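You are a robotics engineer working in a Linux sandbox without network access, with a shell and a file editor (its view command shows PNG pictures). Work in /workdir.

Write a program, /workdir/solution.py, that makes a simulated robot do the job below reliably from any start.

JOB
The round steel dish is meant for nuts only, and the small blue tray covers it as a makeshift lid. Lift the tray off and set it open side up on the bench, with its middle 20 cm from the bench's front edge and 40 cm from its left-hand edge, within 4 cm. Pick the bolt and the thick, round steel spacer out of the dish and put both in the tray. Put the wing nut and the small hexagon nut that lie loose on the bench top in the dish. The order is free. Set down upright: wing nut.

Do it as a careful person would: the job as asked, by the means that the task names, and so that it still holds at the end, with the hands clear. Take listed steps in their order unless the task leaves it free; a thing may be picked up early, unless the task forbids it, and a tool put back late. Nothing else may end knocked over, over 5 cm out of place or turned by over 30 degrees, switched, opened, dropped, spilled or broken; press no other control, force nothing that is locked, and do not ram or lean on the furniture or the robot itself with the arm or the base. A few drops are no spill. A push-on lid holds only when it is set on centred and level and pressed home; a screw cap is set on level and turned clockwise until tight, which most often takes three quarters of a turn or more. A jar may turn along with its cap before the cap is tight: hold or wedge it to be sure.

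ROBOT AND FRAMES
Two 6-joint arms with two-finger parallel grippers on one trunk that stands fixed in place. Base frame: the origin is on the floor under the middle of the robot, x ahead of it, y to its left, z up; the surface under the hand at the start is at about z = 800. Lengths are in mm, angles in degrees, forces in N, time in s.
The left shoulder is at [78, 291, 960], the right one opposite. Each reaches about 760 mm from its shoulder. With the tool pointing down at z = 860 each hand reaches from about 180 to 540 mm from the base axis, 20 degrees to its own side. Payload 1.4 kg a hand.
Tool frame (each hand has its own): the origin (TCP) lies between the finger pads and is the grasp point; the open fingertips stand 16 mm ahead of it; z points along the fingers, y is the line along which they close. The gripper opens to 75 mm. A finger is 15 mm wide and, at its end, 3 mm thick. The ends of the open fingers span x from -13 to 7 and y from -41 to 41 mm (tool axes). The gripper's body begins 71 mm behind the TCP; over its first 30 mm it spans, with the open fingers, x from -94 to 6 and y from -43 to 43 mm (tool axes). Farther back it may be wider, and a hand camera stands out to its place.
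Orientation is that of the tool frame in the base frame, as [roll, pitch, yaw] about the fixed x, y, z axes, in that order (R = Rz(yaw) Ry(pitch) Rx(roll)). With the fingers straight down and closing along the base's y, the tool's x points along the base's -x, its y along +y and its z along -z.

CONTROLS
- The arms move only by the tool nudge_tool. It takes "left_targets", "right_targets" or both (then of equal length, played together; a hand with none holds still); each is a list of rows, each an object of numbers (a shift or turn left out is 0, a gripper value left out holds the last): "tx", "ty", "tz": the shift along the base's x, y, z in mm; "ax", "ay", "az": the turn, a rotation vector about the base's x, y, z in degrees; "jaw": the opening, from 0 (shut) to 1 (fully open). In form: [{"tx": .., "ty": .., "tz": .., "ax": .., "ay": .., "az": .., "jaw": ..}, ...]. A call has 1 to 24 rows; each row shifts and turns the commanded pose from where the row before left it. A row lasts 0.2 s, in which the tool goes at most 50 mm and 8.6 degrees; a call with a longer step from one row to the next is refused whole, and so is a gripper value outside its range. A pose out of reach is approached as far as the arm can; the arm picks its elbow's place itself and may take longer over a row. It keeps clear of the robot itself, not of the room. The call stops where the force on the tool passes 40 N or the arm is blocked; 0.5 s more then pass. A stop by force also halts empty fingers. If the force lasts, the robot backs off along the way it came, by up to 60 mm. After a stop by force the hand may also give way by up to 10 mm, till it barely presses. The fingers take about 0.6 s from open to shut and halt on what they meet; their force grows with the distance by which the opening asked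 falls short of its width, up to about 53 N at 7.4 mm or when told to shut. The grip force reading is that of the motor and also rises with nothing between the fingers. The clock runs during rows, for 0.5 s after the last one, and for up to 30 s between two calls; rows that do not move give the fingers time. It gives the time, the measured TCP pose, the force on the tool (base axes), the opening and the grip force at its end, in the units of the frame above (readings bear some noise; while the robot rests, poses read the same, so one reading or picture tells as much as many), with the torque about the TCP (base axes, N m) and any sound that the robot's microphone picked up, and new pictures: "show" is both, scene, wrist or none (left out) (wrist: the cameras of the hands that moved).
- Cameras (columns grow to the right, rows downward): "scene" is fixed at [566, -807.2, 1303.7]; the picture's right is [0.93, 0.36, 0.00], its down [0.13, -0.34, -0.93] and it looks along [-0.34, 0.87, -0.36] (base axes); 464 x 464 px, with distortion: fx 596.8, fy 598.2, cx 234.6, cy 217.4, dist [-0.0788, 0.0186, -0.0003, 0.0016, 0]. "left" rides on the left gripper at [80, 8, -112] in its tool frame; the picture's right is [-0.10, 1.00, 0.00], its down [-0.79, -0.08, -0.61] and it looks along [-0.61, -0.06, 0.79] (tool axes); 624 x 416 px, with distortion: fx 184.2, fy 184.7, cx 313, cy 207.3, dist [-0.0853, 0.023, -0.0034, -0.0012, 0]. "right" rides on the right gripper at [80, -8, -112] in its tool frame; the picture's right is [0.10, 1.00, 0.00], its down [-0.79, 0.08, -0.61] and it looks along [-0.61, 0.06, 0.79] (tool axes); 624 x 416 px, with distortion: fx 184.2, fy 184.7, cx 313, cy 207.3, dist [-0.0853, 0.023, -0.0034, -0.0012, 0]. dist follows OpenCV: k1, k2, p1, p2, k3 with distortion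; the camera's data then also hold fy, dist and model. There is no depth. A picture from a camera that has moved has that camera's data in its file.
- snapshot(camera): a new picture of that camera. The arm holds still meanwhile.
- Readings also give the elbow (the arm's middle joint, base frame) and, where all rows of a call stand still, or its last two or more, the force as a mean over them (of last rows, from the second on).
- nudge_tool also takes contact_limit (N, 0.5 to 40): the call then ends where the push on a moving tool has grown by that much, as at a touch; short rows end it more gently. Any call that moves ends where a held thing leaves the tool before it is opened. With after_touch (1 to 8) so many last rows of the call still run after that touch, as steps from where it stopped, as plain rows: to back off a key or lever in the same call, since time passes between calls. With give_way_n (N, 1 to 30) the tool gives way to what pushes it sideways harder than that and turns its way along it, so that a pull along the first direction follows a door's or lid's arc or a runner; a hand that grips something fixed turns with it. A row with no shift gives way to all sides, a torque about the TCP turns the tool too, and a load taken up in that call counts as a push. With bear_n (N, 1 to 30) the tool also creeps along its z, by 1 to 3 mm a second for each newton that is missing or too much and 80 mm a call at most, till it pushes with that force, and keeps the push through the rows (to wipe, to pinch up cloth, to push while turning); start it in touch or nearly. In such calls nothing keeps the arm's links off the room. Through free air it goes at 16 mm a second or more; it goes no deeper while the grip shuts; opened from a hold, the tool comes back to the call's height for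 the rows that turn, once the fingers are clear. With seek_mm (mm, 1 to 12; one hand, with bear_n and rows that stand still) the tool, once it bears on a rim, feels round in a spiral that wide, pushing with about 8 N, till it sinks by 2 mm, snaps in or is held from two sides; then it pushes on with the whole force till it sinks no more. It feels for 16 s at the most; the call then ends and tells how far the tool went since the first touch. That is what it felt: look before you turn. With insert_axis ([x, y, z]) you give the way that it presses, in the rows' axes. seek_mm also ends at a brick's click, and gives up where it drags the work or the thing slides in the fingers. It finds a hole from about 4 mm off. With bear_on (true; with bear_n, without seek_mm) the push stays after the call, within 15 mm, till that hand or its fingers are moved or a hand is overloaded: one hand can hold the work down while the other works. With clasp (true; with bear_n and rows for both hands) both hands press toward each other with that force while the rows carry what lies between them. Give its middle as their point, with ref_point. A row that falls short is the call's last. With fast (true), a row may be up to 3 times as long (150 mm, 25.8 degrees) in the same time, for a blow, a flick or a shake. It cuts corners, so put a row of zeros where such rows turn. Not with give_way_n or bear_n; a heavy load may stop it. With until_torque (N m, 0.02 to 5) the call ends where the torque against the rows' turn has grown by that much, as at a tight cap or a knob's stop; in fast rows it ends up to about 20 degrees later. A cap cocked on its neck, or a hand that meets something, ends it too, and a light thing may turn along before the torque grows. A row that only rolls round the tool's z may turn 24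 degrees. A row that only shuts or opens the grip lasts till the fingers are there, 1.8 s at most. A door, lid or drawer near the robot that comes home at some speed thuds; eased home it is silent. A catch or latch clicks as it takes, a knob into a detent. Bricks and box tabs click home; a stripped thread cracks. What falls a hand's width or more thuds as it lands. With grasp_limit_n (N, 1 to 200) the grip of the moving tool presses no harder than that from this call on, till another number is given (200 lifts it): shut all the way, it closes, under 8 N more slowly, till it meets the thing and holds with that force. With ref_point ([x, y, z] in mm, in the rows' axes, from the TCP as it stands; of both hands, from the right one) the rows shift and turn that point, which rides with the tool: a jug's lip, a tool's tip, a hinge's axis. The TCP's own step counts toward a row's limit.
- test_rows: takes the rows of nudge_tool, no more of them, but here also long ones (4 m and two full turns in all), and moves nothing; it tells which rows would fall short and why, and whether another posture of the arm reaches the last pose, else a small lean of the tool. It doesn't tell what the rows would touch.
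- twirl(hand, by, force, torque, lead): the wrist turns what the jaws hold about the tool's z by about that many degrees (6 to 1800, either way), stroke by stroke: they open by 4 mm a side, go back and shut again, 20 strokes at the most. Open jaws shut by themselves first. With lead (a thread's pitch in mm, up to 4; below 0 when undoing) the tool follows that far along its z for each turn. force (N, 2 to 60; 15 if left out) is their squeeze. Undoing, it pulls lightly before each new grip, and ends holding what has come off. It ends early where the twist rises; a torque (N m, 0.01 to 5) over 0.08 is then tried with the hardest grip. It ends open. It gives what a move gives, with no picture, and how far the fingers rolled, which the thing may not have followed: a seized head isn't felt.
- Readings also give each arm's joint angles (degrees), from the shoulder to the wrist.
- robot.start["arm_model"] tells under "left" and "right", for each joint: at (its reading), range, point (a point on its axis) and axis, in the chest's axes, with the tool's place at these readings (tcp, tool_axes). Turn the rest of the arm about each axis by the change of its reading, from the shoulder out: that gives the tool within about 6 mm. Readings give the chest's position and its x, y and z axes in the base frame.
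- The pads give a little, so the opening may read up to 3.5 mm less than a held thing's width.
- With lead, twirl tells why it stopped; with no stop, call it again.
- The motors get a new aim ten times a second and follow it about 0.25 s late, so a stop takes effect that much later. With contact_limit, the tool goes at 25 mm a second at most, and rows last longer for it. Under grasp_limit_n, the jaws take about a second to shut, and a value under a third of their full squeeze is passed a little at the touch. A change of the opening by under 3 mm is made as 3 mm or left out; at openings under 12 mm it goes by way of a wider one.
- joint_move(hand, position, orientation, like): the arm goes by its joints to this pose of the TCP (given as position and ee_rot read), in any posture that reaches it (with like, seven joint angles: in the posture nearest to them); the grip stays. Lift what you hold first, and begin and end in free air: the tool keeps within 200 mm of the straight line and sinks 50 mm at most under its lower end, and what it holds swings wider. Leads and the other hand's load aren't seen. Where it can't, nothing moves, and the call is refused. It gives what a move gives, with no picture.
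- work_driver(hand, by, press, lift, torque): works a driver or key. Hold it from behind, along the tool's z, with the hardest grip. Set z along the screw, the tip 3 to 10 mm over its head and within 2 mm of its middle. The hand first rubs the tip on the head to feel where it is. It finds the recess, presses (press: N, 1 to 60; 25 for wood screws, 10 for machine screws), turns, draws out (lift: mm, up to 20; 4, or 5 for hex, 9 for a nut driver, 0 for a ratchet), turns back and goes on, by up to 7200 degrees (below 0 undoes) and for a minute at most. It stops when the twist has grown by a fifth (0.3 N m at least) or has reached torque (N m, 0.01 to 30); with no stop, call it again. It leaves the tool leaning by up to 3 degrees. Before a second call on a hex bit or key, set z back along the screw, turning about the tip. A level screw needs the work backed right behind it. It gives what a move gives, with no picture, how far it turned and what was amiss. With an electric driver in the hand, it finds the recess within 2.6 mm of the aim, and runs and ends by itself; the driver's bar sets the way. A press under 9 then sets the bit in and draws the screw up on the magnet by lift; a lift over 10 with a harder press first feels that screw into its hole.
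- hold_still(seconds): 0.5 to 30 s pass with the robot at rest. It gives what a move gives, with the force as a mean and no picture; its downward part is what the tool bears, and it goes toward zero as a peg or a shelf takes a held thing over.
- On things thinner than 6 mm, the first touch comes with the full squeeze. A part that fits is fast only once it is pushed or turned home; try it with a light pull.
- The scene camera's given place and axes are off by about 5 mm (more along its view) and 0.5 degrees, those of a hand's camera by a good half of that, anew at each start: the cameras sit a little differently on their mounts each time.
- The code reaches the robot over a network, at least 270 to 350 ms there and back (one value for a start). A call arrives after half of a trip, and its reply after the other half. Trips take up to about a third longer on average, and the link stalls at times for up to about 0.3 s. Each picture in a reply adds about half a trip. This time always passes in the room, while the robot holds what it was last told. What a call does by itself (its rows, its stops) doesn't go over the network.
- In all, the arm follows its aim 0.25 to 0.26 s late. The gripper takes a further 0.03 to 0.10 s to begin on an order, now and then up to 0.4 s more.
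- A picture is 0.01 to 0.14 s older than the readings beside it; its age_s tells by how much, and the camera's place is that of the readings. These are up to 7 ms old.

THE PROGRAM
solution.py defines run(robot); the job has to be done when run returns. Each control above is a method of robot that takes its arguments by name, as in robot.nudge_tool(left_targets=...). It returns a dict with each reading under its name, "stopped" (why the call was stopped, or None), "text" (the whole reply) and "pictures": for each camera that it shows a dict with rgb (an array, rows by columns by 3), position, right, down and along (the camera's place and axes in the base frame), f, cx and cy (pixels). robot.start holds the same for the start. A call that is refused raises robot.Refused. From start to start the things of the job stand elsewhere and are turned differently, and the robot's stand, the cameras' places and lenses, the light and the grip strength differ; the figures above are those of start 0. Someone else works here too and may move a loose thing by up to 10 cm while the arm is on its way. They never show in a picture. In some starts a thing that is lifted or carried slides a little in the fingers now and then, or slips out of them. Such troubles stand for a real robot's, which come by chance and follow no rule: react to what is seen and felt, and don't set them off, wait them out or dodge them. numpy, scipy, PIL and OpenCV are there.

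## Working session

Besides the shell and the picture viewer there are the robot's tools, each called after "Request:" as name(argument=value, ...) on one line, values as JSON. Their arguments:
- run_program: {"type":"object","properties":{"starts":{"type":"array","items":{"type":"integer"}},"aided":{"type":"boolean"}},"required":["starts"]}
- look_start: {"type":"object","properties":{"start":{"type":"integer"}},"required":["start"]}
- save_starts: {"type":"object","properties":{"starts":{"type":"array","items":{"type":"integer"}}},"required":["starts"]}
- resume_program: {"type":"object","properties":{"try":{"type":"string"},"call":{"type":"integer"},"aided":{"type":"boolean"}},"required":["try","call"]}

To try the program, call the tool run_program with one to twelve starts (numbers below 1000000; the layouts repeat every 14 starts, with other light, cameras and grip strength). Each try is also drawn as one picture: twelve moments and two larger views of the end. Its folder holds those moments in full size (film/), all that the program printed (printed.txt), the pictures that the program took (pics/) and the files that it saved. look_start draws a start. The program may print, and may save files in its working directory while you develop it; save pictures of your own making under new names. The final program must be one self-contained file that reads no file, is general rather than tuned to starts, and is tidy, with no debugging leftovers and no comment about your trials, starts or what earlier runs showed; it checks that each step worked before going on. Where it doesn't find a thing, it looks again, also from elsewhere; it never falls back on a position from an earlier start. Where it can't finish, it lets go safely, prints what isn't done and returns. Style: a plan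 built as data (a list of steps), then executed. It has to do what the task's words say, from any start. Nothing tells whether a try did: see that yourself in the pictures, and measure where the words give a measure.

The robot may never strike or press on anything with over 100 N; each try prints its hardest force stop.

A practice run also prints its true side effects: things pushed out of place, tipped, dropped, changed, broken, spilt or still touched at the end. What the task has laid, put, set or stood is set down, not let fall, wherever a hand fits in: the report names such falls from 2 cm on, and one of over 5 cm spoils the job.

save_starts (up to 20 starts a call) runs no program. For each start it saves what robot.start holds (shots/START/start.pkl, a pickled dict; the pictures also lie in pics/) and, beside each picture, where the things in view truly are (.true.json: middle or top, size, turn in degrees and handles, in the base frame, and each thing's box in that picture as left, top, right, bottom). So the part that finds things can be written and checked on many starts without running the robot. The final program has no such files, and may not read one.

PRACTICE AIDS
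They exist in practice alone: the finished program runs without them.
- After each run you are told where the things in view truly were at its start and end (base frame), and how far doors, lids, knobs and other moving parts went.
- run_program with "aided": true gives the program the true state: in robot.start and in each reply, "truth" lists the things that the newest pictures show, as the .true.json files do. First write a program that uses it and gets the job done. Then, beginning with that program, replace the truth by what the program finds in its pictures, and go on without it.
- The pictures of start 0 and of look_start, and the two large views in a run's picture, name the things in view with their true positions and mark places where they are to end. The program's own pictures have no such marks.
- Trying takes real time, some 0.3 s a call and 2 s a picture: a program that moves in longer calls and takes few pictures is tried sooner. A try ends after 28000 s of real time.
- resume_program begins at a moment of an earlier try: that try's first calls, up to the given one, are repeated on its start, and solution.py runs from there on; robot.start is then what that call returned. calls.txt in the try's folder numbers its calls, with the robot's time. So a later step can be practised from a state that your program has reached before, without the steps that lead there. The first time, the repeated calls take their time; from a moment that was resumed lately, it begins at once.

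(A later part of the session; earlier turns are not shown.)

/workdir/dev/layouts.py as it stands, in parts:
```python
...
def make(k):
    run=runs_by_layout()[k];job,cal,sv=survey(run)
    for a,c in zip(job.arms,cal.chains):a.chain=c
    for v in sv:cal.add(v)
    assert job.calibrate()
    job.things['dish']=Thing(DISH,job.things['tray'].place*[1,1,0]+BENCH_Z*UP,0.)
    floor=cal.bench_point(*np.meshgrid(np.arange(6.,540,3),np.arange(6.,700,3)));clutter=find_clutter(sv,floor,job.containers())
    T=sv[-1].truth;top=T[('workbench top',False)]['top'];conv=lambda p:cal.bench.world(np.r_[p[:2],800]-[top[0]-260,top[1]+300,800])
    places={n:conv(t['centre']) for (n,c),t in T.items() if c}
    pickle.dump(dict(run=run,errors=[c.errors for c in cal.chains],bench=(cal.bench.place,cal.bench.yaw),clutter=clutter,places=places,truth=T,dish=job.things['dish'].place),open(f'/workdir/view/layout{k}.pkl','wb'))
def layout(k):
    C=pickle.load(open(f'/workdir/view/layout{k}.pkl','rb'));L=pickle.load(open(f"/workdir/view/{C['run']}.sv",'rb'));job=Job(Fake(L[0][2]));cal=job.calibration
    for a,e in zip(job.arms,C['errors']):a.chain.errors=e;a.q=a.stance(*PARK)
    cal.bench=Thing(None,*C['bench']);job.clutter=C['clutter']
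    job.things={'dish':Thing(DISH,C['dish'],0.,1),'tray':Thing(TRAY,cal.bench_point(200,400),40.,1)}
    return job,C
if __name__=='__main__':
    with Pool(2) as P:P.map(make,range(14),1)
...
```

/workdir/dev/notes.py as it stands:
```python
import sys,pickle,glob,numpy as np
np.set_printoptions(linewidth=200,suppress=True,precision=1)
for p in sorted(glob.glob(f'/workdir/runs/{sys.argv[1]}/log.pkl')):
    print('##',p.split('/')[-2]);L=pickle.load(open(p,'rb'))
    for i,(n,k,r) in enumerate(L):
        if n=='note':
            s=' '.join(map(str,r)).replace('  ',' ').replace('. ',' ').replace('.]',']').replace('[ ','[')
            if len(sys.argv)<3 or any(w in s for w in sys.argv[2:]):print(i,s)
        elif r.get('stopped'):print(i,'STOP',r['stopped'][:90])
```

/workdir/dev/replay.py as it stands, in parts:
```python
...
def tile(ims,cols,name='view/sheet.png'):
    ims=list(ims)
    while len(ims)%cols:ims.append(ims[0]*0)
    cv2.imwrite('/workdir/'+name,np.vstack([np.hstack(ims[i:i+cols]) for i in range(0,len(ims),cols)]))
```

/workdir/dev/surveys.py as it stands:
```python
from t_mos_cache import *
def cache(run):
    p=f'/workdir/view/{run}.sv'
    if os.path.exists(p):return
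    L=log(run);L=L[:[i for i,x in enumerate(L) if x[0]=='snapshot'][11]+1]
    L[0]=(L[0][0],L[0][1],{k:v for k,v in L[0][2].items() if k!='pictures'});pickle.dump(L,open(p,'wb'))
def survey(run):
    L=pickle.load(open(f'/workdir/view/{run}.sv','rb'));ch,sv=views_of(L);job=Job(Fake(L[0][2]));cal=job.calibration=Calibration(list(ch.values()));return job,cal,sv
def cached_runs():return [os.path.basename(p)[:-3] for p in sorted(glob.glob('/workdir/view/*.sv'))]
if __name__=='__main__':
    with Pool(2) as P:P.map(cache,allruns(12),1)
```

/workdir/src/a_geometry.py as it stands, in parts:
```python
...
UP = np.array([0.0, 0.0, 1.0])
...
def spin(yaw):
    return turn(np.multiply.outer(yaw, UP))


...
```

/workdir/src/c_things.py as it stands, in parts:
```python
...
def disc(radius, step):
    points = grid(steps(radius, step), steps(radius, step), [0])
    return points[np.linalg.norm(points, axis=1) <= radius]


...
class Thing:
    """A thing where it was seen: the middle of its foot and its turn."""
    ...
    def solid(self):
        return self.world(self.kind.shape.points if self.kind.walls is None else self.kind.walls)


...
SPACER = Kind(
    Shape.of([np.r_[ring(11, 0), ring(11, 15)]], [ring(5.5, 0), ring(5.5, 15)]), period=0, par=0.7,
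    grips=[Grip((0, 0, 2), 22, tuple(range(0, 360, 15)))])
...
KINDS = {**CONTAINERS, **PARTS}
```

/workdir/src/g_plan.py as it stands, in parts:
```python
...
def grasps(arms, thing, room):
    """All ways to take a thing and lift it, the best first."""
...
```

View /workdir/view/sheet.png

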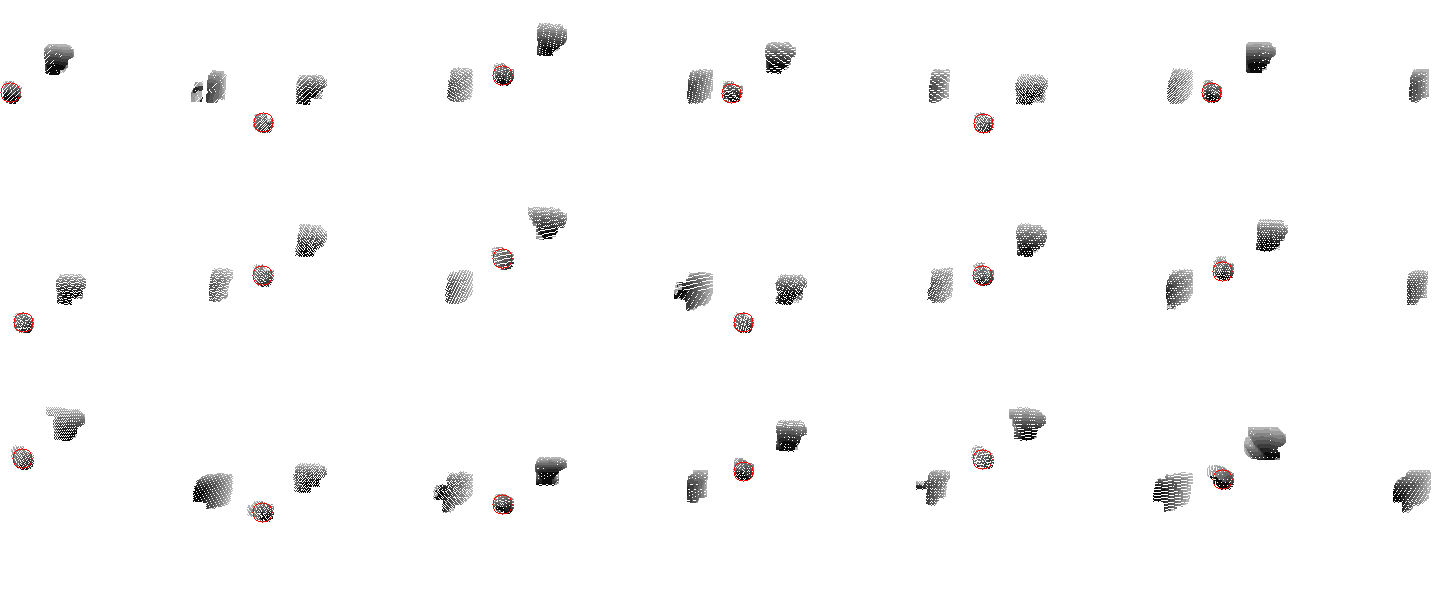

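```bash
cd /workdir/dev; export OMP_NUM_THREADS=1 OPENBLAS_NUM_THREADS=1; sed -i 's/np.arange(6.,540,3)/np.arange(6.,590,3)/' layouts.py; python3 layouts.py >/dev/null; time python3 t_sweep.py 1 5 7 9 12 13 2>&1 | tail -1
```

```text
3 1335
real	1m31.859s
user	2m48.003s
sys	0m0.279s
```

View /workdir/view/sheet.png

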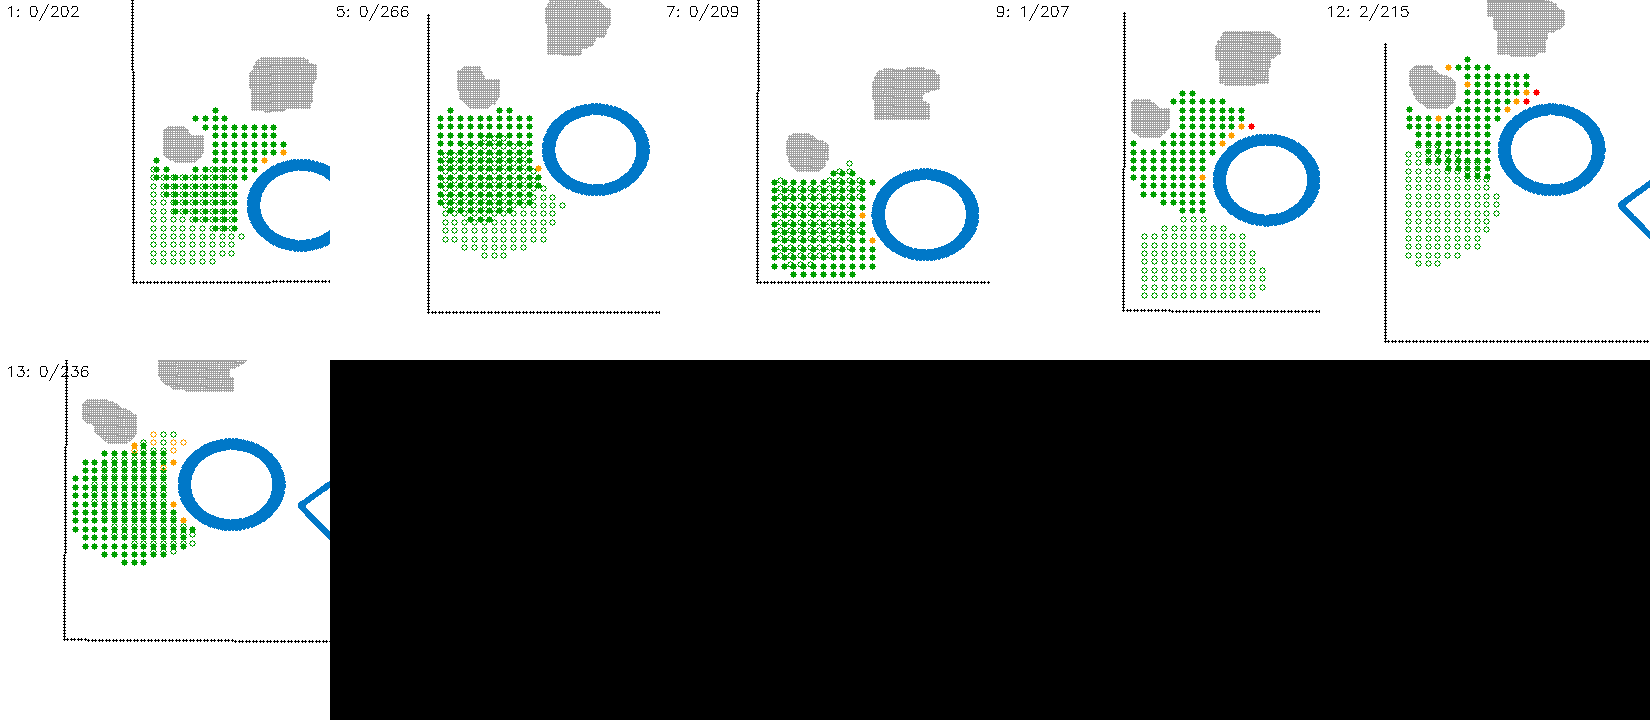

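```bash
cd /workdir/dev; export OMP_NUM_THREADS=1 OPENBLAS_NUM_THREADS=1; cat > t_sweep2.py <<'EOF'
from layouts import *
def one(a):
    k,name=a;job,C=layout(k);rng=np.random.default_rng(k);d=C['dish']+14*UP;out=[]
    if name=='bolt':job.things['spacer']=Thing(SPACER,d+[0,-30,0],0.)
    room=job.room()
    for o in disc(52,8):
        for _ in range(20):
            t=Thing(KINDS[name][0],d+o,rng.uniform(0,360));S=t.solid()
            if np.linalg.norm((S-d)[:,:2],axis=1).max()<62 and (name!='bolt' or np.linalg.norm((S-d-[0,-30,0])[:,:2],axis=1).min()>16):break
        else:continue
        g=grasps(job.arms,t,room);out.append((o,t.yaw,g[0].cost if g else np.inf))
    im=np.full((260,260,3),255,np.uint8);px=lambda p:(int(130-p[1]*2),int(130-p[0]*2));cv2.circle(im,(130,130),124,(0,0,0))
    for o,yaw,c in out:
        col=(0,0,255) if np.isinf(c) else (0,160,255) if c>60 else (0,160,0);cv2.circle(im,px(o),3,col,-1)
        if name=='bolt':cv2.line(im,px(o-4*spin(yaw)[:,0]),px(o+4*spin(yaw)[:,0]),col)
    cv2.putText(im,f'{k} {name} {sum(np.isinf(o[2]) for o in out)}/{len(out)}',(3,14),0,.45,(0,0,0),1);return im
if __name__=='__main__':
    with Pool(2) as P:R=P.map(one,[(k,n) for n in('spacer','bolt') for k in(0,1,5,8,12,13)],1)
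    tile(R,6)
EOF
time python3 t_sweep2.py
```

```text
real	2m36.399s
user	5m4.219s
sys	0m0.389s
```

View /workdir/view/sheet.png

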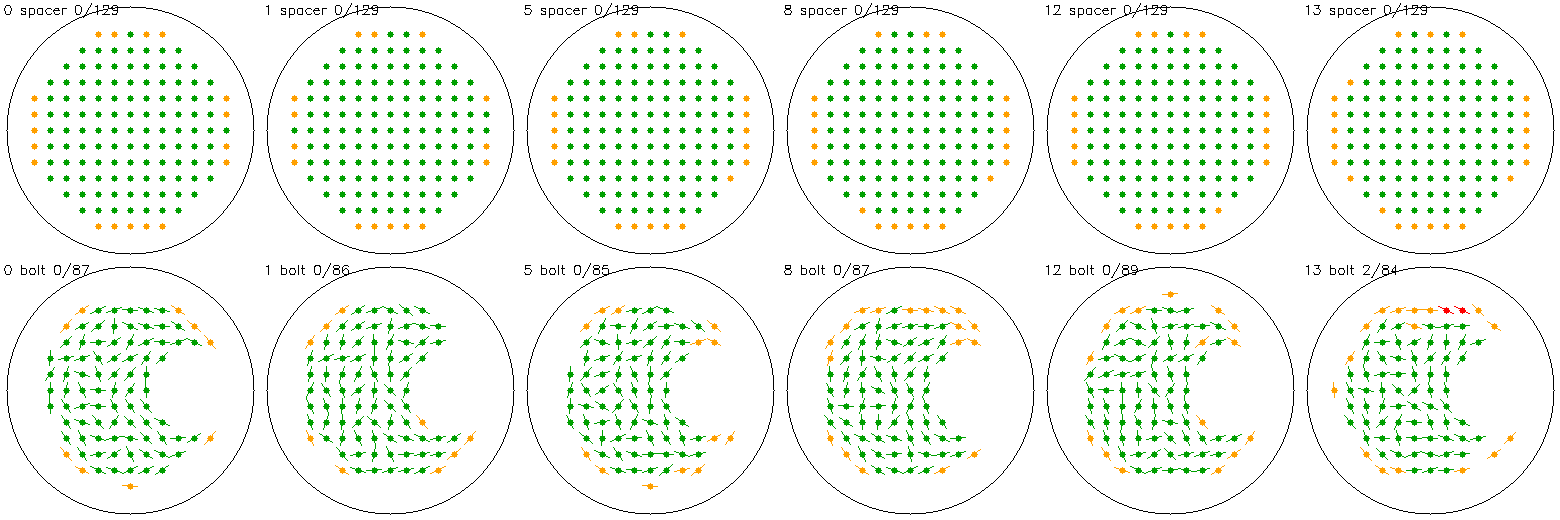

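```bash
cd /workdir; cat dev/build.sh; dev/build.sh src/*.py; python3 -c "import solution"; awk 'length>130{print FILENAME": "FNR": "length}' src/*.py
```

```text
#!/bin/bash
# usage: build.sh files...  (appends recorder)
cd /workdir; cat "$@" dev/recorder.py > solution.py; python3 -m py_compile solution.py
src/e_calib.py: 128: 132
```

Request:
run_program(starts=[110,117,118,119,120,121,122,123,124,125], aided=true)

```text
start 110: the program ran to its end; ended at 334 s after 151 calls; force stops 0; side effects: none; picture: runs/023_start110/film.png
truly, at the start (base frame, mm): fuse tray middle [512.0, 70.0, 850.0], turned -90.0 degrees; workbench top top [450.0, 10.0, 800.0], turned -90.0 degrees; fuse tray top [512.0, 70.0, 845.0], turned -90.0 degrees; wing nut middle [418.0, 249.0, 810.0], turned 147.0 degrees; nut dish top [512.0, 70.0, 814.0], turned -90.0 degrees; nut middle [562.0, 178.0, 804.0], turned -114.0 degrees; steel parts dish middle [512.0, 70.0, 821.0], turned -90.0 degrees; sponge middle [500.0, -300.0, 816.0]; insulating tape middle [612.0, 240.0, 809.0], turned -90.0 degrees; flat screwdriver middle [677.0, 60.0, 815.0], turned -94.0 degrees
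truly, at the end (base frame, mm): fuse tray middle [392.0, -88.0, 808.0], turned -120.0 degrees; workbench top top [450.0, 10.0, 800.0], turned -90.0 degrees; bolt middle [403.0, -69.0, 813.0], turned -120.0 degrees; fuse tray top [392.0, -88.0, 803.0], turned -120.0 degrees; steel spacer middle [383.0, -107.0, 811.0], turned -113.0 degrees; wing nut middle [514.0, 96.0, 824.0], turned 58.0 degrees; nut dish top [512.0, 70.0, 814.0], turned -90.0 degrees; nut middle [490.0, 70.0, 818.0], turned -115.0 degrees; mains lead plug middle [533.0, -400.0, 825.0], turned -90.0 degrees; sponge middle [500.0, -300.0, 816.0]; bench socket knob middle [570.0, -475.0, 832.0], turned to 45.0 degrees (shut -45.0, open 45.0); spare breaker middle [669.0, 470.0, 1065.0], turned -90.0 degrees; insulating tape middle [612.0, 240.0, 809.0], turned -90.0 degrees; fuse test button middle [698.0, -450.0, 876.0], slid to -0.0 (shut 0.0, open 4.0); heater dial middle [704.0, -290.0, 878.0], turned to 0.0 degrees (shut 0.0, open 270.0); steel parts dish middle [512.0, 70.0, 821.0], turned -90.0 degrees
truly, parts that move: third spare breaker switch turns from 0 (shut) to 76 (open) degrees: -0 at the start, -0 to -0 on the way, -0 at the end; second spare breaker switch turns from 0 (shut) to 76 (open) degrees: -0 at the start, -0 to -0 on the way, -0 at the end; first spare breaker switch turns from 0 (shut) to 76 (open) degrees: -0 at the start, -0 to -0 on the way, -0 at the end; bench socket knob turns from -45 (shut) to 45 (open) degrees: 45 at the start, 45 to 45 on the way, 45 at the end; fuse test button slides from 0 (shut) to 4 (open) mm: -0 at the start, -0 to -0 on the way, -0 at the end; heater dial turns from 0 (shut) to 270 (open) degrees: 0 at the start, 0 to 0 on the way, 0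 at the end; fan start button slides from 0 (shut) to 4 (open) mm: -0 at the start, -0 to -0 on the way, -0 at the end; top middle parts cabinet drawer slides from 0 (shut) to 125 (open) mm: 0 at the start, 0 to 0 on the way, 0 at the end
Moving the bolt into the tray: stopped in row 8 (left hand): the held thing left the tool; the commanded pose is now the measured one
All done.

start 117: the program ran to its end; ended at 317 s after 142 calls; force stops 0; side effects: none; picture: runs/023_start117/film.png
truly, at the start (base frame, mm): fuse tray middle [512.0, 20.0, 850.0], turned -90.0 degrees; workbench top top [500.0, -40.0, 800.0], turned -90.0 degrees; fuse tray top [512.0, 20.0, 845.0], turned -90.0 degrees; steel spacer middle [512.0, -10.0, 821.0], turned -90.0 degrees; wing nut middle [432.0, 167.0, 810.0], turned -31.0 degrees; nut dish top [512.0, 20.0, 814.0], turned -90.0 degrees; nut middle [493.0, 187.0, 804.0], turned -149.0 degrees; steel parts dish middle [512.0, 20.0, 821.0], turned -90.0 degrees; insulating tape middle [612.0, 190.0, 809.0], turned -90.0 degrees; flat screwdriver middle [677.0, 10.0, 815.0], turned -94.0 degrees; sponge middle [550.0, -350.0, 816.0]
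truly, at the end (base frame, mm): fuse tray middle [441.0, -140.0, 808.0], turned -89.0 degrees; workbench top top [500.0, -40.0, 800.0], turned -90.0 degrees; bolt middle [443.0, -119.0, 813.0], turned -68.0 degrees; fuse tray top [441.0, -140.0, 803.0], turned -89.0 degrees; steel spacer middle [432.0, -164.0, 811.0], turned -139.0 degrees; wing nut middle [483.0, 12.0, 824.0], turned -31.0 degrees; nut dish top [512.0, 20.0, 814.0], turned -90.0 degrees; nut middle [497.0, 45.0, 818.0], turned -96.0 degrees; sponge middle [550.0, -350.0, 816.0]; mains lead plug middle [583.0, -450.0, 825.0], turned -90.0 degrees; bench socket knob middle [620.0, -525.0, 832.0], turned to 45.0 degrees (shut -45.0, open 45.0); spare breaker middle [718.0, 420.0, 1065.0], turned -90.0 degrees; insulating tape middle [612.0, 190.0, 809.0], turned -90.0 degrees; spare breaker middle [718.0, 480.0, 1065.0], turned -90.0 degrees
truly, parts that move: third spare breaker switch turns from 0 (shut) to 76 (open) degrees: -0 at the start, -0 to -0 on the way, -0 at the end; second spare breaker switch turns from 0 (shut) to 76 (open) degrees: -0 at the start, -0 to -0 on the way, -0 at the end; bench socket knob turns from -45 (shut) to 45 (open) degrees: 45 at the start, 45 to 45 on the way, 45 at the end; fourth spare breaker switch turns from 0 (shut) to 76 (open) degrees: -0 at the start, -0 to -0 on the way, -0 at the end; fan start button slides from 0 (shut) to 4 (open) mm: -0 at the start, -0 to -0 on the way, -0 at the end; top left parts cabinet drawer slides from 0 (shut) to 125 (open) mm: 0 at the start, 0 to 0 on the way, 0 at the end; fan stop button slides from 0 (shut) to 4 (open) mm: -0 at the start, -0 to -0 on the way, -0 at the end; heater dial turns from 0 (shut) to 270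 (open) degrees: 0 at the start, 0 to 0 on the way, 0 at the end
All done.

start 118: the program ran to its end; ended at 293 s after 135 calls; force stops 0; side effects: none; picture: runs/023_start118/film.png
truly, at the start (base frame, mm): fuse tray middle [371.0, 70.0, 850.0], turned -90.0 degrees; workbench top top [450.0, 10.0, 800.0], turned -90.0 degrees; fuse tray top [371.0, 70.0, 845.0], turned -90.0 degrees; steel spacer middle [371.0, 40.0, 821.0], turned -90.0 degrees; wing nut middle [262.0, 103.0, 810.0], turned -23.0 degrees; nut dish top [371.0, 70.0, 814.0], turned -90.0 degrees; nut middle [473.0, 125.0, 804.0], turned 106.0 degrees; steel parts dish middle [371.0, 70.0, 821.0], turned -90.0 degrees; insulating tape middle [471.0, 240.0, 809.0], turned -90.0 degrees; flat screwdriver middle [536.0, 60.0, 815.0], turned -94.0 degrees; cross screwdriver middle [591.0, 50.0, 815.0], turned -82.0 degrees; sponge middle [500.0, -300.0, 816.0]
truly, at the end (base frame, mm): fuse tray middle [397.0, -91.0, 808.0], turned -130.0 degrees; workbench top top [450.0, 10.0, 800.0], turned -90.0 degrees; bolt middle [401.0, -69.0, 813.0], turned -149.0 degrees; fuse tray top [397.0, -91.0, 803.0], turned -130.0 degrees; steel spacer middle [380.0, -113.0, 811.0], turned -60.0 degrees; wing nut middle [370.0, 44.0, 824.0], turned -22.0 degrees; nut dish top [371.0, 70.0, 814.0], turned -90.0 degrees; nut middle [347.0, 71.0, 818.0], turned 108.0 degrees; mains lead plug middle [533.0, -400.0, 825.0], turned -90.0 degrees; sponge middle [500.0, -300.0, 816.0]; insulating tape middle [471.0, 240.0, 809.0], turned -90.0 degrees; bench socket knob middle [570.0, -475.0, 832.0], turned to 45.0 degrees (shut -45.0, open 45.0); spare breaker middle [669.0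, 470.0, 1065.0], turned -90.0 degrees; mains lead connector middle [478.0, -706.0, 810.0], turned 0.0 degrees; spare breaker middle [669.0, 530.0, 1065.0], turned -90.0 degrees; steel parts dish middle [371.0, 70.0, 821.0], turned -90.0 degrees
truly, parts that move: third spare breaker switch turns from 0 (shut) to 76 (open) degrees: -0 at the start, -0 to -0 on the way, -0 at the end; second spare breaker switch turns from 0 (shut) to 76 (open) degrees: -0 at the start, -0 to -0 on the way, -0 at the end; bench socket knob turns from -45 (shut) to 45 (open) degrees: 45 at the start, 45 to 45 on the way, 45 at the end; fuse test button slides from 0 (shut) to 4 (open) mm: -0 at the start, -0 to -0 on the way, -0 at the end; fan start button slides from 0 (shut) to 4 (open) mm: -0 at the start, -0 to -0 on the way, -0 at the end; top middle parts cabinet drawer slides from 0 (shut) to 125 (open) mm: 0 at the start, 0 to 0 on the way, 0 at the end; bottom middle parts cabinet drawer slides from 0 (shut) to 125 (open) mm: 0 at the start, 0 to 0 on the way, 0 at the end; fan stop button slides from 0 (shut) to 4 (open) mm: -0 at the start, -0 to -0 on the way, -0 at the end
All done.

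start 119: the program ran to its end; ended at 305 s after 135 calls; force stops 0; side effects: none; picture: runs/023_start119/film.png
truly, at the start (base frame, mm): fuse tray middle [403.0, 20.0, 850.0], turned -90.0 degrees; workbench top top [550.0, -40.0, 800.0], turned -90.0 degrees; bolt middle [403.0, 40.0, 823.0], turned -90.0 degrees; fuse tray top [403.0, 20.0, 845.0], turned -90.0 degrees; wing nut middle [418.0, 199.0, 810.0], turned 177.0 degrees; nut dish top [403.0, 20.0, 814.0], turned -90.0 degrees; nut middle [387.0, 166.0, 804.0], turned -84.0 degrees; steel parts dish middle [403.0, 20.0, 821.0], turned -90.0 degrees; insulating tape middle [503.0, 190.0, 809.0], turned -90.0 degrees; flat screwdriver middle [568.0, 10.0, 815.0], turned -94.0 degrees; cross screwdriver middle [623.0, 0.0, 815.0], turned -82.0 degrees
truly, at the end (base frame, mm): fuse tray middle [487.0, -140.0, 808.0], turned -90.0 degrees; workbench top top [550.0, -40.0, 800.0], turned -90.0 degrees; bolt middle [488.0, -157.0, 813.0], turned -89.0 degrees; fuse tray top [487.0, -140.0, 803.0], turned -90.0 degrees; steel spacer middle [488.0, -110.0, 811.0], turned -90.0 degrees; wing nut middle [410.0, 42.0, 824.0], turned 177.0 degrees; nut dish top [403.0, 20.0, 814.0], turned -90.0 degrees; nut middle [379.0, 20.0, 818.0], turned -83.0 degrees; insulating tape middle [503.0, 190.0, 809.0], turned -90.0 degrees; sponge middle [600.0, -350.0, 816.0]; mains lead plug middle [633.0, -450.0, 825.0], turned -90.0 degrees; bench socket knob middle [670.0, -525.0, 832.0], turned to 45.0 degrees (shut -45.0, open 45.0); steel parts dish middle [403.0, 20.0, 821.0], turned -90.0 degrees
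truly, parts that move: bench socket knob turns from -45 (shut) to 45 (open) degrees: 45 at the start, 45 to 45 on the way, 45 at the end; fan start button slides from 0 (shut) to 4 (open) mm: -0 at the start, -0 to -0 on the way, -0 at the end; fan stop button slides from 0 (shut) to 4 (open) mm: -0 at the start, -0 to -0 on the way, -0 at the end; heater dial turns from 0 (shut) to 270 (open) degrees: 0 at the start, 0 to 0 on the way, 0 at the end
All done.

start 120: the program ran to its end; ended at 319 s after 142 calls; force stops 0; side effects: none; picture: runs/023_start120/film.png
truly, at the start (base frame, mm): fuse tray middle [519.0, 20.0, 850.0], turned -90.0 degrees; workbench top top [500.0, -40.0, 800.0], turned -90.0 degrees; fuse tray top [519.0, 20.0, 845.0], turned -90.0 degrees; steel spacer middle [519.0, -10.0, 821.0], turned -90.0 degrees; wing nut middle [377.0, 76.0, 810.0], turned 73.0 degrees; nut middle [433.0, 211.0, 804.0], turned 78.0 degrees; steel parts dish middle [519.0, 20.0, 821.0], turned -90.0 degrees; insulating tape middle [619.0, 190.0, 809.0], turned -90.0 degrees; sponge middle [550.0, -350.0, 816.0]
truly, at the end (base frame, mm): fuse tray middle [439.0, -142.0, 808.0], turned -90.0 degrees; workbench top top [500.0, -40.0, 800.0], turned -90.0 degrees; bolt middle [446.0, -121.0, 813.0], turned -80.0 degrees; fuse tray top [439.0, -142.0, 803.0], turned -90.0 degrees; steel spacer middle [435.0, -166.0, 811.0], turned -139.0 degrees; wing nut middle [516.0, 43.0, 824.0], turned 49.0 degrees; nut dish top [519.0, 20.0, 814.0], turned -90.0 degrees; nut middle [488.0, 29.0, 818.0], turned 46.0 degrees; sponge middle [550.0, -350.0, 816.0]; mains lead plug middle [583.0, -450.0, 825.0], turned -90.0 degrees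; bench socket knob middle [620.0, -525.0, 832.0], turned to 45.0 degrees (shut -45.0, open 45.0); spare breaker middle [719.0, 420.0, 1065.0], turned -90.0 degrees; spare breaker middle [719.0, 480.0, 1065.0], turned -90.0 degrees; insulating tape middle [619.0, 190.0, 809.0], turned -90.0 degrees; spare breaker middle [719.0, 540.0, 1065.0], turned -90.0 degrees
truly, parts that move: fourth spare breaker switch turns from 0 (shut) to 76 (open) degrees: -0 at the start, -0 to -0 on the way, -0 at the end; third spare breaker switch turns from 0 (shut) to 76 (open) degrees: -0 at the start, -0 to -0 on the way, -0 at the end; second spare breaker switch turns from 0 (shut) to 76 (open) degrees: -0 at the start, -0 to -0 on the way, -0 at the end; bench socket knob turns from -45 (shut) to 45 (open) degrees: 45 at the start, 45 to 45 on the way, 45 at the end; fan start button slides from 0 (shut) to 4 (open) mm: -0 at the start, -0 to -0 on the way, -0 at the end; fan stop button slides from 0 (shut) to 4 (open) mm: -0 at the start, -0 to -0 on the way, -0 at the end; heater dial turns from 0 (shut) to 270 (open) degrees: 0 at the start, 0 to 0 on the way, 0 at the end; bottom middle parts cabinet drawer slides from 0 (shut) to 125 (open) mm: 0 at the start, 0 to 0 on the way, 0 at the end
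All done.

start 121: the program ran to its end; ended at 311 s after 136 calls; force stops 0; side effects: none; picture: runs/023_start121/film.png
truly, at the start (base frame, mm): fuse tray middle [460.0, 5.0, 850.0], turned -90.0 degrees; workbench top top [500.0, -90.0, 800.0], turned -90.0 degrees; bolt middle [460.0, 25.0, 823.0], turned -90.0 degrees; fuse tray top [460.0, 5.0, 845.0], turned -90.0 degrees; steel spacer middle [460.0, -25.0, 821.0], turned -90.0 degrees; wing nut middle [294.0, 110.0, 810.0], turned -82.0 degrees; nut dish top [460.0, 5.0, 814.0], turned -90.0 degrees; nut middle [505.0, 112.0, 804.0], turned -112.0 degrees; steel parts dish middle [460.0, 5.0, 821.0], turned -90.0 degrees; insulating tape middle [560.0, 175.0, 809.0], turned -90.0 degrees; flat screwdriver middle [625.0, -5.0, 815.0], turned -94.0 degrees
truly, at the end (base frame, mm): fuse tray middle [437.0, -187.0, 808.0], turned -90.0 degrees; workbench top top [500.0, -90.0, 800.0], turned -90.0 degrees; bolt middle [438.0, -209.0, 813.0], turned -70.0 degrees; fuse tray top [437.0, -187.0, 803.0], turned -90.0 degrees; steel spacer middle [437.0, -156.0, 811.0], turned -91.0 degrees; wing nut middle [462.0, 30.0, 824.0], turned -133.0 degrees; nut dish top [460.0, 5.0, 814.0], turned -90.0 degrees; nut middle [439.0, 6.0, 818.0], turned -116.0 degrees; sponge middle [550.0, -400.0, 816.0]; mains lead plug middle [583.0, -500.0, 825.0], turned -90.0 degrees; bench socket knob middle [620.0, -575.0, 832.0], turned to 45.0 degrees (shut -45.0, open 45.0); insulating tape middle [560.0, 175.0, 809.0], turned -90.0 degrees
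truly, parts that move: third spare breaker switch turns from 0 (shut) to 76 (open) degrees: -0 at the start, -0 to -0 on the way, -0 at the end; fourth spare breaker switch turns from 0 (shut) to 76 (open) degrees: -0 at the start, -0 to -0 on the way, -0 at the end; second spare breaker switch turns from 0 (shut) to 76 (open) degrees: -0 at the start, -0 to -0 on the way, -0 at the end; bench socket knob turns from -45 (shut) to 45 (open) degrees: 45 at the start, 45 to 45 on the way, 45 at the end; fan start button slides from 0 (shut) to 4 (open) mm: -0 at the start, -0 to -0 on the way, -0 at the end; fan stop button slides from 0 (shut) to 4 (open) mm: -0 at the start, -0 to -0 on the way, -0 at the end; heater dial turns from 0 (shut) to 270 (open) degrees: 0 at the start, 0 to 0 on the way, 0 at the end; bottom left parts cabinet drawer slides from 0 (shut) to 125 (open) mm: 0 at the start, 0 to 0 on the way, 0 at the end
All done.

start 122: the program ran to its end; ended at 315 s after 147 calls; force stops 0; side effects: none; picture: runs/023_start122/film.png
truly, at the start (base frame, mm): fuse tray middle [456.0, 20.0, 850.0], turned -90.0 degrees; workbench top top [600.0, -40.0, 800.0], turned -90.0 degrees; fuse tray top [456.0, 20.0, 845.0], turned -90.0 degrees; wing nut middle [380.0, 177.0, 810.0], turned 180.0 degrees; nut dish top [456.0, 20.0, 814.0], turned -90.0 degrees; nut middle [472.0, 168.0, 804.0], turned -47.0 degrees; steel parts dish middle [456.0, 20.0, 821.0], turned -90.0 degrees; insulating tape middle [556.0, 190.0, 809.0], turned -90.0 degrees; flat screwdriver middle [621.0, 10.0, 815.0], turned -94.0 degrees; cross screwdriver middle [676.0, 0.0, 815.0], turned -82.0 degrees
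truly, at the end (base frame, mm): fuse tray middle [539.0, -141.0, 808.0], turned -90.0 degrees; workbench top top [600.0, -40.0, 800.0], turned -90.0 degrees; bolt middle [537.0, -162.0, 813.0], turned -118.0 degrees; fuse tray top [539.0, -141.0, 803.0], turned -90.0 degrees; steel spacer middle [536.0, -110.0, 811.0], turned -88.0 degrees; wing nut middle [455.0, 45.0, 824.0], turned -150.0 degrees; nut dish top [456.0, 20.0, 814.0], turned -90.0 degrees; nut middle [433.0, 29.0, 818.0], turned -50.0 degrees; insulating tape middle [556.0, 190.0, 809.0], turned -90.0 degrees; sponge middle [650.0, -350.0, 816.0]; mains lead plug middle [683.0, -450.0, 825.0], turned -90.0 degrees; steel parts dish middle [456.0, 20.0, 821.0], turned -90.0 degrees
truly, parts that move: fan start button slides from 0 (shut) to 4 (open) mm: -0 at the start, -0 to -0 on the way, -0 at the end; fan stop button slides from 0 (shut) to 4 (open) mm: -0 at the start, -0 to -0 on the way, -0 at the end; heater dial turns from 0 (shut) to 270 (open) degrees: 0 at the start, 0 to 0 on the way, 0 at the end; bench socket knob turns from -45 (shut) to 45 (open) degrees: 45 at the start, 45 to 45 on the way, 45 at the end
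All done.

start 123: the program ran to its end; ended at 315 s after 139 calls; force stops 0; side effects: none; picture: runs/023_start123/film.png
truly, at the start (base frame, mm): fuse tray middle [476.0, 20.0, 850.0], turned -90.0 degrees; workbench top top [450.0, -40.0, 800.0], turned -90.0 degrees; bolt middle [476.0, 40.0, 823.0], turned -90.0 degrees; fuse tray top [476.0, 20.0, 845.0], turned -90.0 degrees; steel spacer middle [476.0, -10.0, 821.0], turned -90.0 degrees; wing nut middle [324.0, 199.0, 810.0], turned 86.0 degrees; nut dish top [476.0, 20.0, 814.0], turned -90.0 degrees; nut middle [404.0, 199.0, 804.0], turned -117.0 degrees; steel parts dish middle [476.0, 20.0, 821.0], turned -90.0 degrees; insulating tape middle [576.0, 190.0, 809.0], turned -90.0 degrees; sponge middle [500.0, -350.0, 816.0]; flat screwdriver middle [641.0, 10.0, 815.0], turned -94.0 degrees
truly, at the end (base frame, mm): fuse tray middle [388.0, -143.0, 808.0], turned -92.0 degrees; workbench top top [450.0, -40.0, 800.0], turned -90.0 degrees; bolt middle [388.0, -125.0, 813.0], turned -90.0 degrees; fuse tray top [388.0, -143.0, 803.0], turned -92.0 degrees; steel spacer middle [387.0, -172.0, 811.0], turned -82.0 degrees; wing nut middle [468.0, 47.0, 824.0], turned 71.0 degrees; nut dish top [476.0, 20.0, 814.0], turned -90.0 degrees; nut middle [453.0, 23.0, 818.0], turned -51.0 degrees; sponge middle [500.0, -350.0, 816.0]; mains lead plug middle [533.0, -450.0, 825.0], turned -90.0 degrees; bench socket knob middle [570.0, -525.0, 832.0], turned to 45.0 degrees (shut -45.0, open 45.0); spare breaker middle [669.0, 420.0, 1065.0], turned -90.0 degrees; insulating tape middle [576.0, 190.0, 809.0], turned -90.0 degrees; fuse test button middle [698.0, -500.0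, 876.0], slid to -0.0 (shut 0.0, open 4.0); heater dial middle [704.0, -340.0, 878.0], turned to 0.0 degrees (shut 0.0, open 270.0); mains lead connector middle [478.0, -756.0, 810.0], turned 0.0 degrees
truly, parts that move: third spare breaker switch turns from 0 (shut) to 76 (open) degrees: -0 at the start, -0 to -0 on the way, -0 at the end; second spare breaker switch turns from 0 (shut) to 76 (open) degrees: -0 at the start, -0 to -0 on the way, -0 at the end; bench socket knob turns from -45 (shut) to 45 (open) degrees: 45 at the start, 45 to 45 on the way, 45 at the end; fuse test button slides from 0 (shut) to 4 (open) mm: -0 at the start, -0 to -0 on the way, -0 at the end; fourth spare breaker switch turns from 0 (shut) to 76 (open) degrees: -0 at the start, -0 to -0 on the way, -0 at the end; heater dial turns from 0 (shut) to 270 (open) degrees: 0 at the start, 0 to 0 on the way, 0 at the end; fan start button slides from 0 (shut) to 4 (open) mm: -0 at the start, -0 to -0 on the way, -0 at the end; fan stop button slides from 0 (shut) to 4 (open) mm: -0 at the start, -0 to -0 on the way, -0 at the end
All done.

start 124: the program ran to its end; ended at 303 s after 141 calls; force stops 0; side effects: none; picture: runs/023_start124/film.png
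truly, at the start (base frame, mm): fuse tray middle [512.0, 70.0, 850.0], turned -90.0 degrees; workbench top top [450.0, 10.0, 800.0], turned -90.0 degrees; bolt middle [512.0, 90.0, 823.0], turned -90.0 degrees; fuse tray top [512.0, 70.0, 845.0], turned -90.0 degrees; wing nut middle [418.0, 249.0, 810.0], turned 147.0 degrees; nut middle [562.0, 178.0, 804.0], turned -114.0 degrees; steel parts dish middle [512.0, 70.0, 821.0], turned -90.0 degrees; insulating tape middle [612.0, 240.0, 809.0], turned -90.0 degrees; sponge middle [500.0, -300.0, 816.0]; fourth spare breaker switch middle [653.0, 470.0, 1102.0], turned to -0.0 degrees (shut 0.0, open 76.0); spare breaker middle [668.0, 470.0, 1065.0], turned -90.0 degrees; flat screwdriver middle [677.0, 60.0, 815.0], turned -94.0 degrees
truly, at the end (base frame, mm): fuse tray middle [390.0, -93.0, 808.0], turned -121.0 degrees; workbench top top [450.0, 10.0, 800.0], turned -90.0 degrees; bolt middle [401.0, -76.0, 813.0], turned -100.0 degrees; fuse tray top [390.0, -93.0, 803.0], turned -121.0 degrees; steel spacer middle [371.0, -115.0, 811.0], turned -60.0 degrees; wing nut middle [520.0, 94.0, 824.0], turned 48.0 degrees; nut dish top [512.0, 70.0, 814.0], turned -90.0 degrees; nut middle [488.0, 79.0, 818.0], turned -109.0 degrees; mains lead plug middle [533.0, -400.0, 825.0], turned -90.0 degrees; sponge middle [500.0, -300.0, 816.0]; bench socket knob middle [570.0, -475.0, 832.0], turned to 45.0 degrees (shut -45.0, open 45.0); spare breaker middle [668.0, 470.0, 1065.0], turned -90.0 degrees; mains lead connector middle [478.0, -706.0, 810.0], turned 0.0 degrees; insulating tape middle [612.0, 240.0, 809.0], turned -90.0 degrees; fuse test button middle [698.0, -450.0, 876.0], slid to -0.0 (shut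 0.0, open 4.0); heater dial middle [704.0, -290.0, 878.0], turned to 0.0 degrees (shut 0.0, open 270.0)
truly, parts that move: fourth spare breaker switch turns from 0 (shut) to 76 (open) degrees: -0 at the start, -0 to -0 on the way, -0 at the end; third spare breaker switch turns from 0 (shut) to 76 (open) degrees: -0 at the start, -0 to -0 on the way, -0 at the end; second spare breaker switch turns from 0 (shut) to 76 (open) degrees: -0 at the start, -0 to -0 on the way, -0 at the end; first spare breaker switch turns from 0 (shut) to 76 (open) degrees: -0 at the start, -0 to -0 on the way, -0 at the end; bench socket knob turns from -45 (shut) to 45 (open) degrees: 45 at the start, 45 to 45 on the way, 45 at the end; fuse test button slides from 0 (shut) to 4 (open) mm: -0 at the start, -0 to -0 on the way, -0 at the end; heater dial turns from 0 (shut) to 270 (open) degrees: 0 at the start, 0 to 0 on the way, 0 at the end; fan start button slides from 0 (shut) to 4 (open) mm: -0 at the start, -0 to -0 on the way, -0 at the end
All done.

start 125: the program ran to its end; ended at 299 s after 142 calls; force stops 0; side effects: none; picture: runs/023_start125/film.png
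truly, at the start (base frame, mm): fuse tray middle [553.0, 70.0, 850.0], turned -90.0 degrees; workbench top top [550.0, 10.0, 800.0], turned -90.0 degrees; bolt middle [553.0, 90.0, 823.0], turned -90.0 degrees; fuse tray top [553.0, 70.0, 845.0], turned -90.0 degrees; steel spacer middle [553.0, 40.0, 821.0], turned -90.0 degrees; wing nut middle [536.0, 170.0, 810.0], turned -163.0 degrees; nut dish top [553.0, 70.0, 814.0], turned -90.0 degrees; nut middle [517.0, 212.0, 804.0], turned -57.0 degrees; steel parts dish middle [553.0, 70.0, 821.0], turned -90.0 degrees; insulating tape middle [653.0, 240.0, 809.0], turned -90.0 degrees
truly, at the end (base frame, mm): fuse tray middle [491.0, -94.0, 808.0], turned -80.0 degrees; workbench top top [550.0, 10.0, 800.0], turned -90.0 degrees; bolt middle [486.0, -73.0, 813.0], turned -87.0 degrees; fuse tray top [491.0, -94.0, 803.0], turned -80.0 degrees; steel spacer middle [495.0, -127.0, 811.0], turned -60.0 degrees; wing nut middle [549.0, 94.0, 824.0], turned -144.0 degrees; nut dish top [553.0, 70.0, 814.0], turned -90.0 degrees; nut middle [521.0, 76.0, 818.0], turned -61.0 degrees; sponge middle [600.0, -300.0, 816.0]; mains lead plug middle [633.0, -400.0, 825.0], turned -90.0 degrees; bench socket knob middle [670.0, -475.0, 832.0], turned to 45.0 degrees (shut -45.0, open 45.0); insulating tape middle [653.0, 240.0, 809.0], turned -90.0 degrees; mains lead connector middle [578.0, -706.0, 810.0], turned 0.0 degrees
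truly, parts that move: bench socket knob turns from -45 (shut) to 45 (open) degrees: 45 at the start, 45 to 45 on the way, 45 at the end; fan start button slides from 0 (shut) to 4 (open) mm: -0 at the start, -0 to -0 on the way, -0 at the end; fan stop button slides from 0 (shut) to 4 (open) mm: -0 at the start, -0 to -0 on the way, -0 at the end; heater dial turns from 0 (shut) to 270 (open) degrees: 0 at the start, 0 to 0 on the way, 0 at the end
All done.
```

```bash
cd /workdir/dev; export OMP_NUM_THREADS=1 OPENBLAS_NUM_THREADS=1; python3 notes.py 023_start110 | sed -n 8,40p; python3 notes.py '023_*' NOT FAIL
```

```text
60 spot tray n1 r18 1.08 k0 [394 -96 800] 61 err [0.2 -5.7 0 ] 1 tilt 0 0.1s
65 spot dish n2 r18 1.41 k0 [513 67 800] 0 err [-0.1 -1.1 0 ] 0 tilt 0 0.1s
66 spot bolt n2 r130 1.01 k0 [511 87 814] 87 err [-2.2 -1.3 0 ] -3 tilt 0 4.5s
67 spot spacer n2 r130 1.18 k0 [512 37 814] 0 err [-0.9 -1.1 0 ] 0 tilt 0 0.9s
70 spot bolt n1 r18 0.62 k0 [514 88 814] 92 err [0.6 -1.1 0 ] 1 tilt 0 0.4s
74 spot bolt n1 r18 0.71 k0 [514 88 814] 93 err [0.9 -1.1 0 ] 3 tilt 0 0.4s
79 STOP stopped in row 8 (left hand): the held thing left the tool; the commanded pose is now the 
80 pick bolt left [-87 15  0] k0 [3 0 1.5] FAIL stopped in row 8 (left hand): the held t open 30 gap 0.0 cost 11
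87 spot dish n2 r18 1.33 k0 [513 68 800] 0 err [0 -0.8 0 ] 0 tilt 0 0.1s
88 spot tray n2 r18 1.08 k0 [394 -89 800] 60 err [-0.4 0.5 0 ] 0 tilt 0 0.0s
89 spot bolt n2 r170 1.04 k0 [515 89 814] 85 err [-2.3 -0.6 0 ] -4 tilt 0 15.1s
92 spot bolt n1 r18 0.74 k0 [518 89 814] 90 err [0.7 -1  0 ] 1 tilt 0 0.7s
101 pick bolt left [90 -0 0] k0 [3 0 1.5] open 30 gap 8.5 cost 10
104 spot tray n1 r18 1.08 k0 [394 -91 800] 60 err [0.1 -1.7 0 ] 0 tilt 0 0.1s
105 down bolt [60 -0 0] k0 [403 -75 804] gap 8.5 cost 6
111 spot bolt n1 r18 1.15 k0 [406 -71 804] 61 err [1.8 -1.7 -0.5] 1 tilt 0 0.8s
114 spot spacer n1 r18 0.57 k0 [514 37 814] 0 err [0.9 -2.4 0 ] 0 tilt 0 0.3s
123 pick spacer left [75 -0 -7] k0 [0 0 2] open 42 gap 20.7 cost 14
126 spot tray n1 r18 1.08 k0 [395 -91 800] 60 err [1.9 -2.9 0 ] 1 tilt 0 0.1s
127 down spacer [55 -0 -7] k0 [383 -112 804] gap 20.7 cost 14
133 spot spacer n1 r18 0.73 k0 [387 -109 804] 0 err [4 -2.5 -0.5] 0 tilt 0 0.4s
136 spot hexagon nut n1 r18 0.68 k0 [564 177 800] 5 err [1.5 -0.7 0 ] -1 tilt 0 0.4s
145 pick hexagon nut left [65 5 -7] k0 [0 0 0.5] open 36 gap 15.4 cost 18
148 spot dish n1 r18 1.05 k0 [514 69 800] 0 err [2 -0.5 0 ] 0 tilt 0 0.1s
149 down hexagon nut [65 5 -7] k0 [490 69 814] gap 15.4 cost 0
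155 spot hexagon nut n1 r18 0.91 k0 [492 69 814] 5 err [2.5 -0.3 0 ] 0 tilt 0 0.4s
158 spot wing nut n1 r18 1.01 k0 [420 249 800] 148 err [2 0.1 0 ] 1 tilt 0 0.4s
165 pick wing nut left [-32 -0  0] k0 [0 0 0.5] open 32 gap 11.5 cost 1
168 spot dish n1 r18 1.24 k0 [515 69 800] 0 err [3 -0.6 0 ] 0 tilt 0 0.1s
169 down wing nut [-122  -0  0] k0 [515 93 814] gap 11.5 cost 7
176 spot wing nut n1 r18 0.82 k0 [517 97 814] 57 err [3.3 1.1 0 ] -1 tilt 0 0.7s
181 spot tray n2 r18 1.08 k0 [394 -90 800] 60 err [3.2 -2.2 0 ] 0 tilt 0 0.1s
182 spot bolt n2 r18 1.25 k0 [407 -72 804] 60 err [4.9 -3 -0.5] -0 tilt 0 1.5s
## 023_start110
79 STOP stopped in row 8 (left hand): the held thing left the tool; the commanded pose is now the 
80 pick bolt left [-87 15  0] k0 [3 0 1.5] FAIL stopped in row 8 (left hand): the held t open 30 gap 0.0 cost 11
## 023_start117
## 023_start118
## 023_start119
## 023_start120
123 spot hexagon nut n1 r18 NOT near [433 209 800] 0.1s
## 023_start121
## 023_start122
122 spot hexagon nut n1 r18 NOT near [473 168 800] 0.1s
## 023_start123
68 spot spacer n2 r130 NOT near [486 28 800] 0.3s
73 spot tray n2 r18 NOT near [402 -135 800] 0.0s
124 spot hexagon nut n1 r18 NOT near [404 203 800] 0.1s
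## 023_start124
117 spot hexagon nut n1 r18 NOT near [561 175 800] 0.1s
## 023_start125
```

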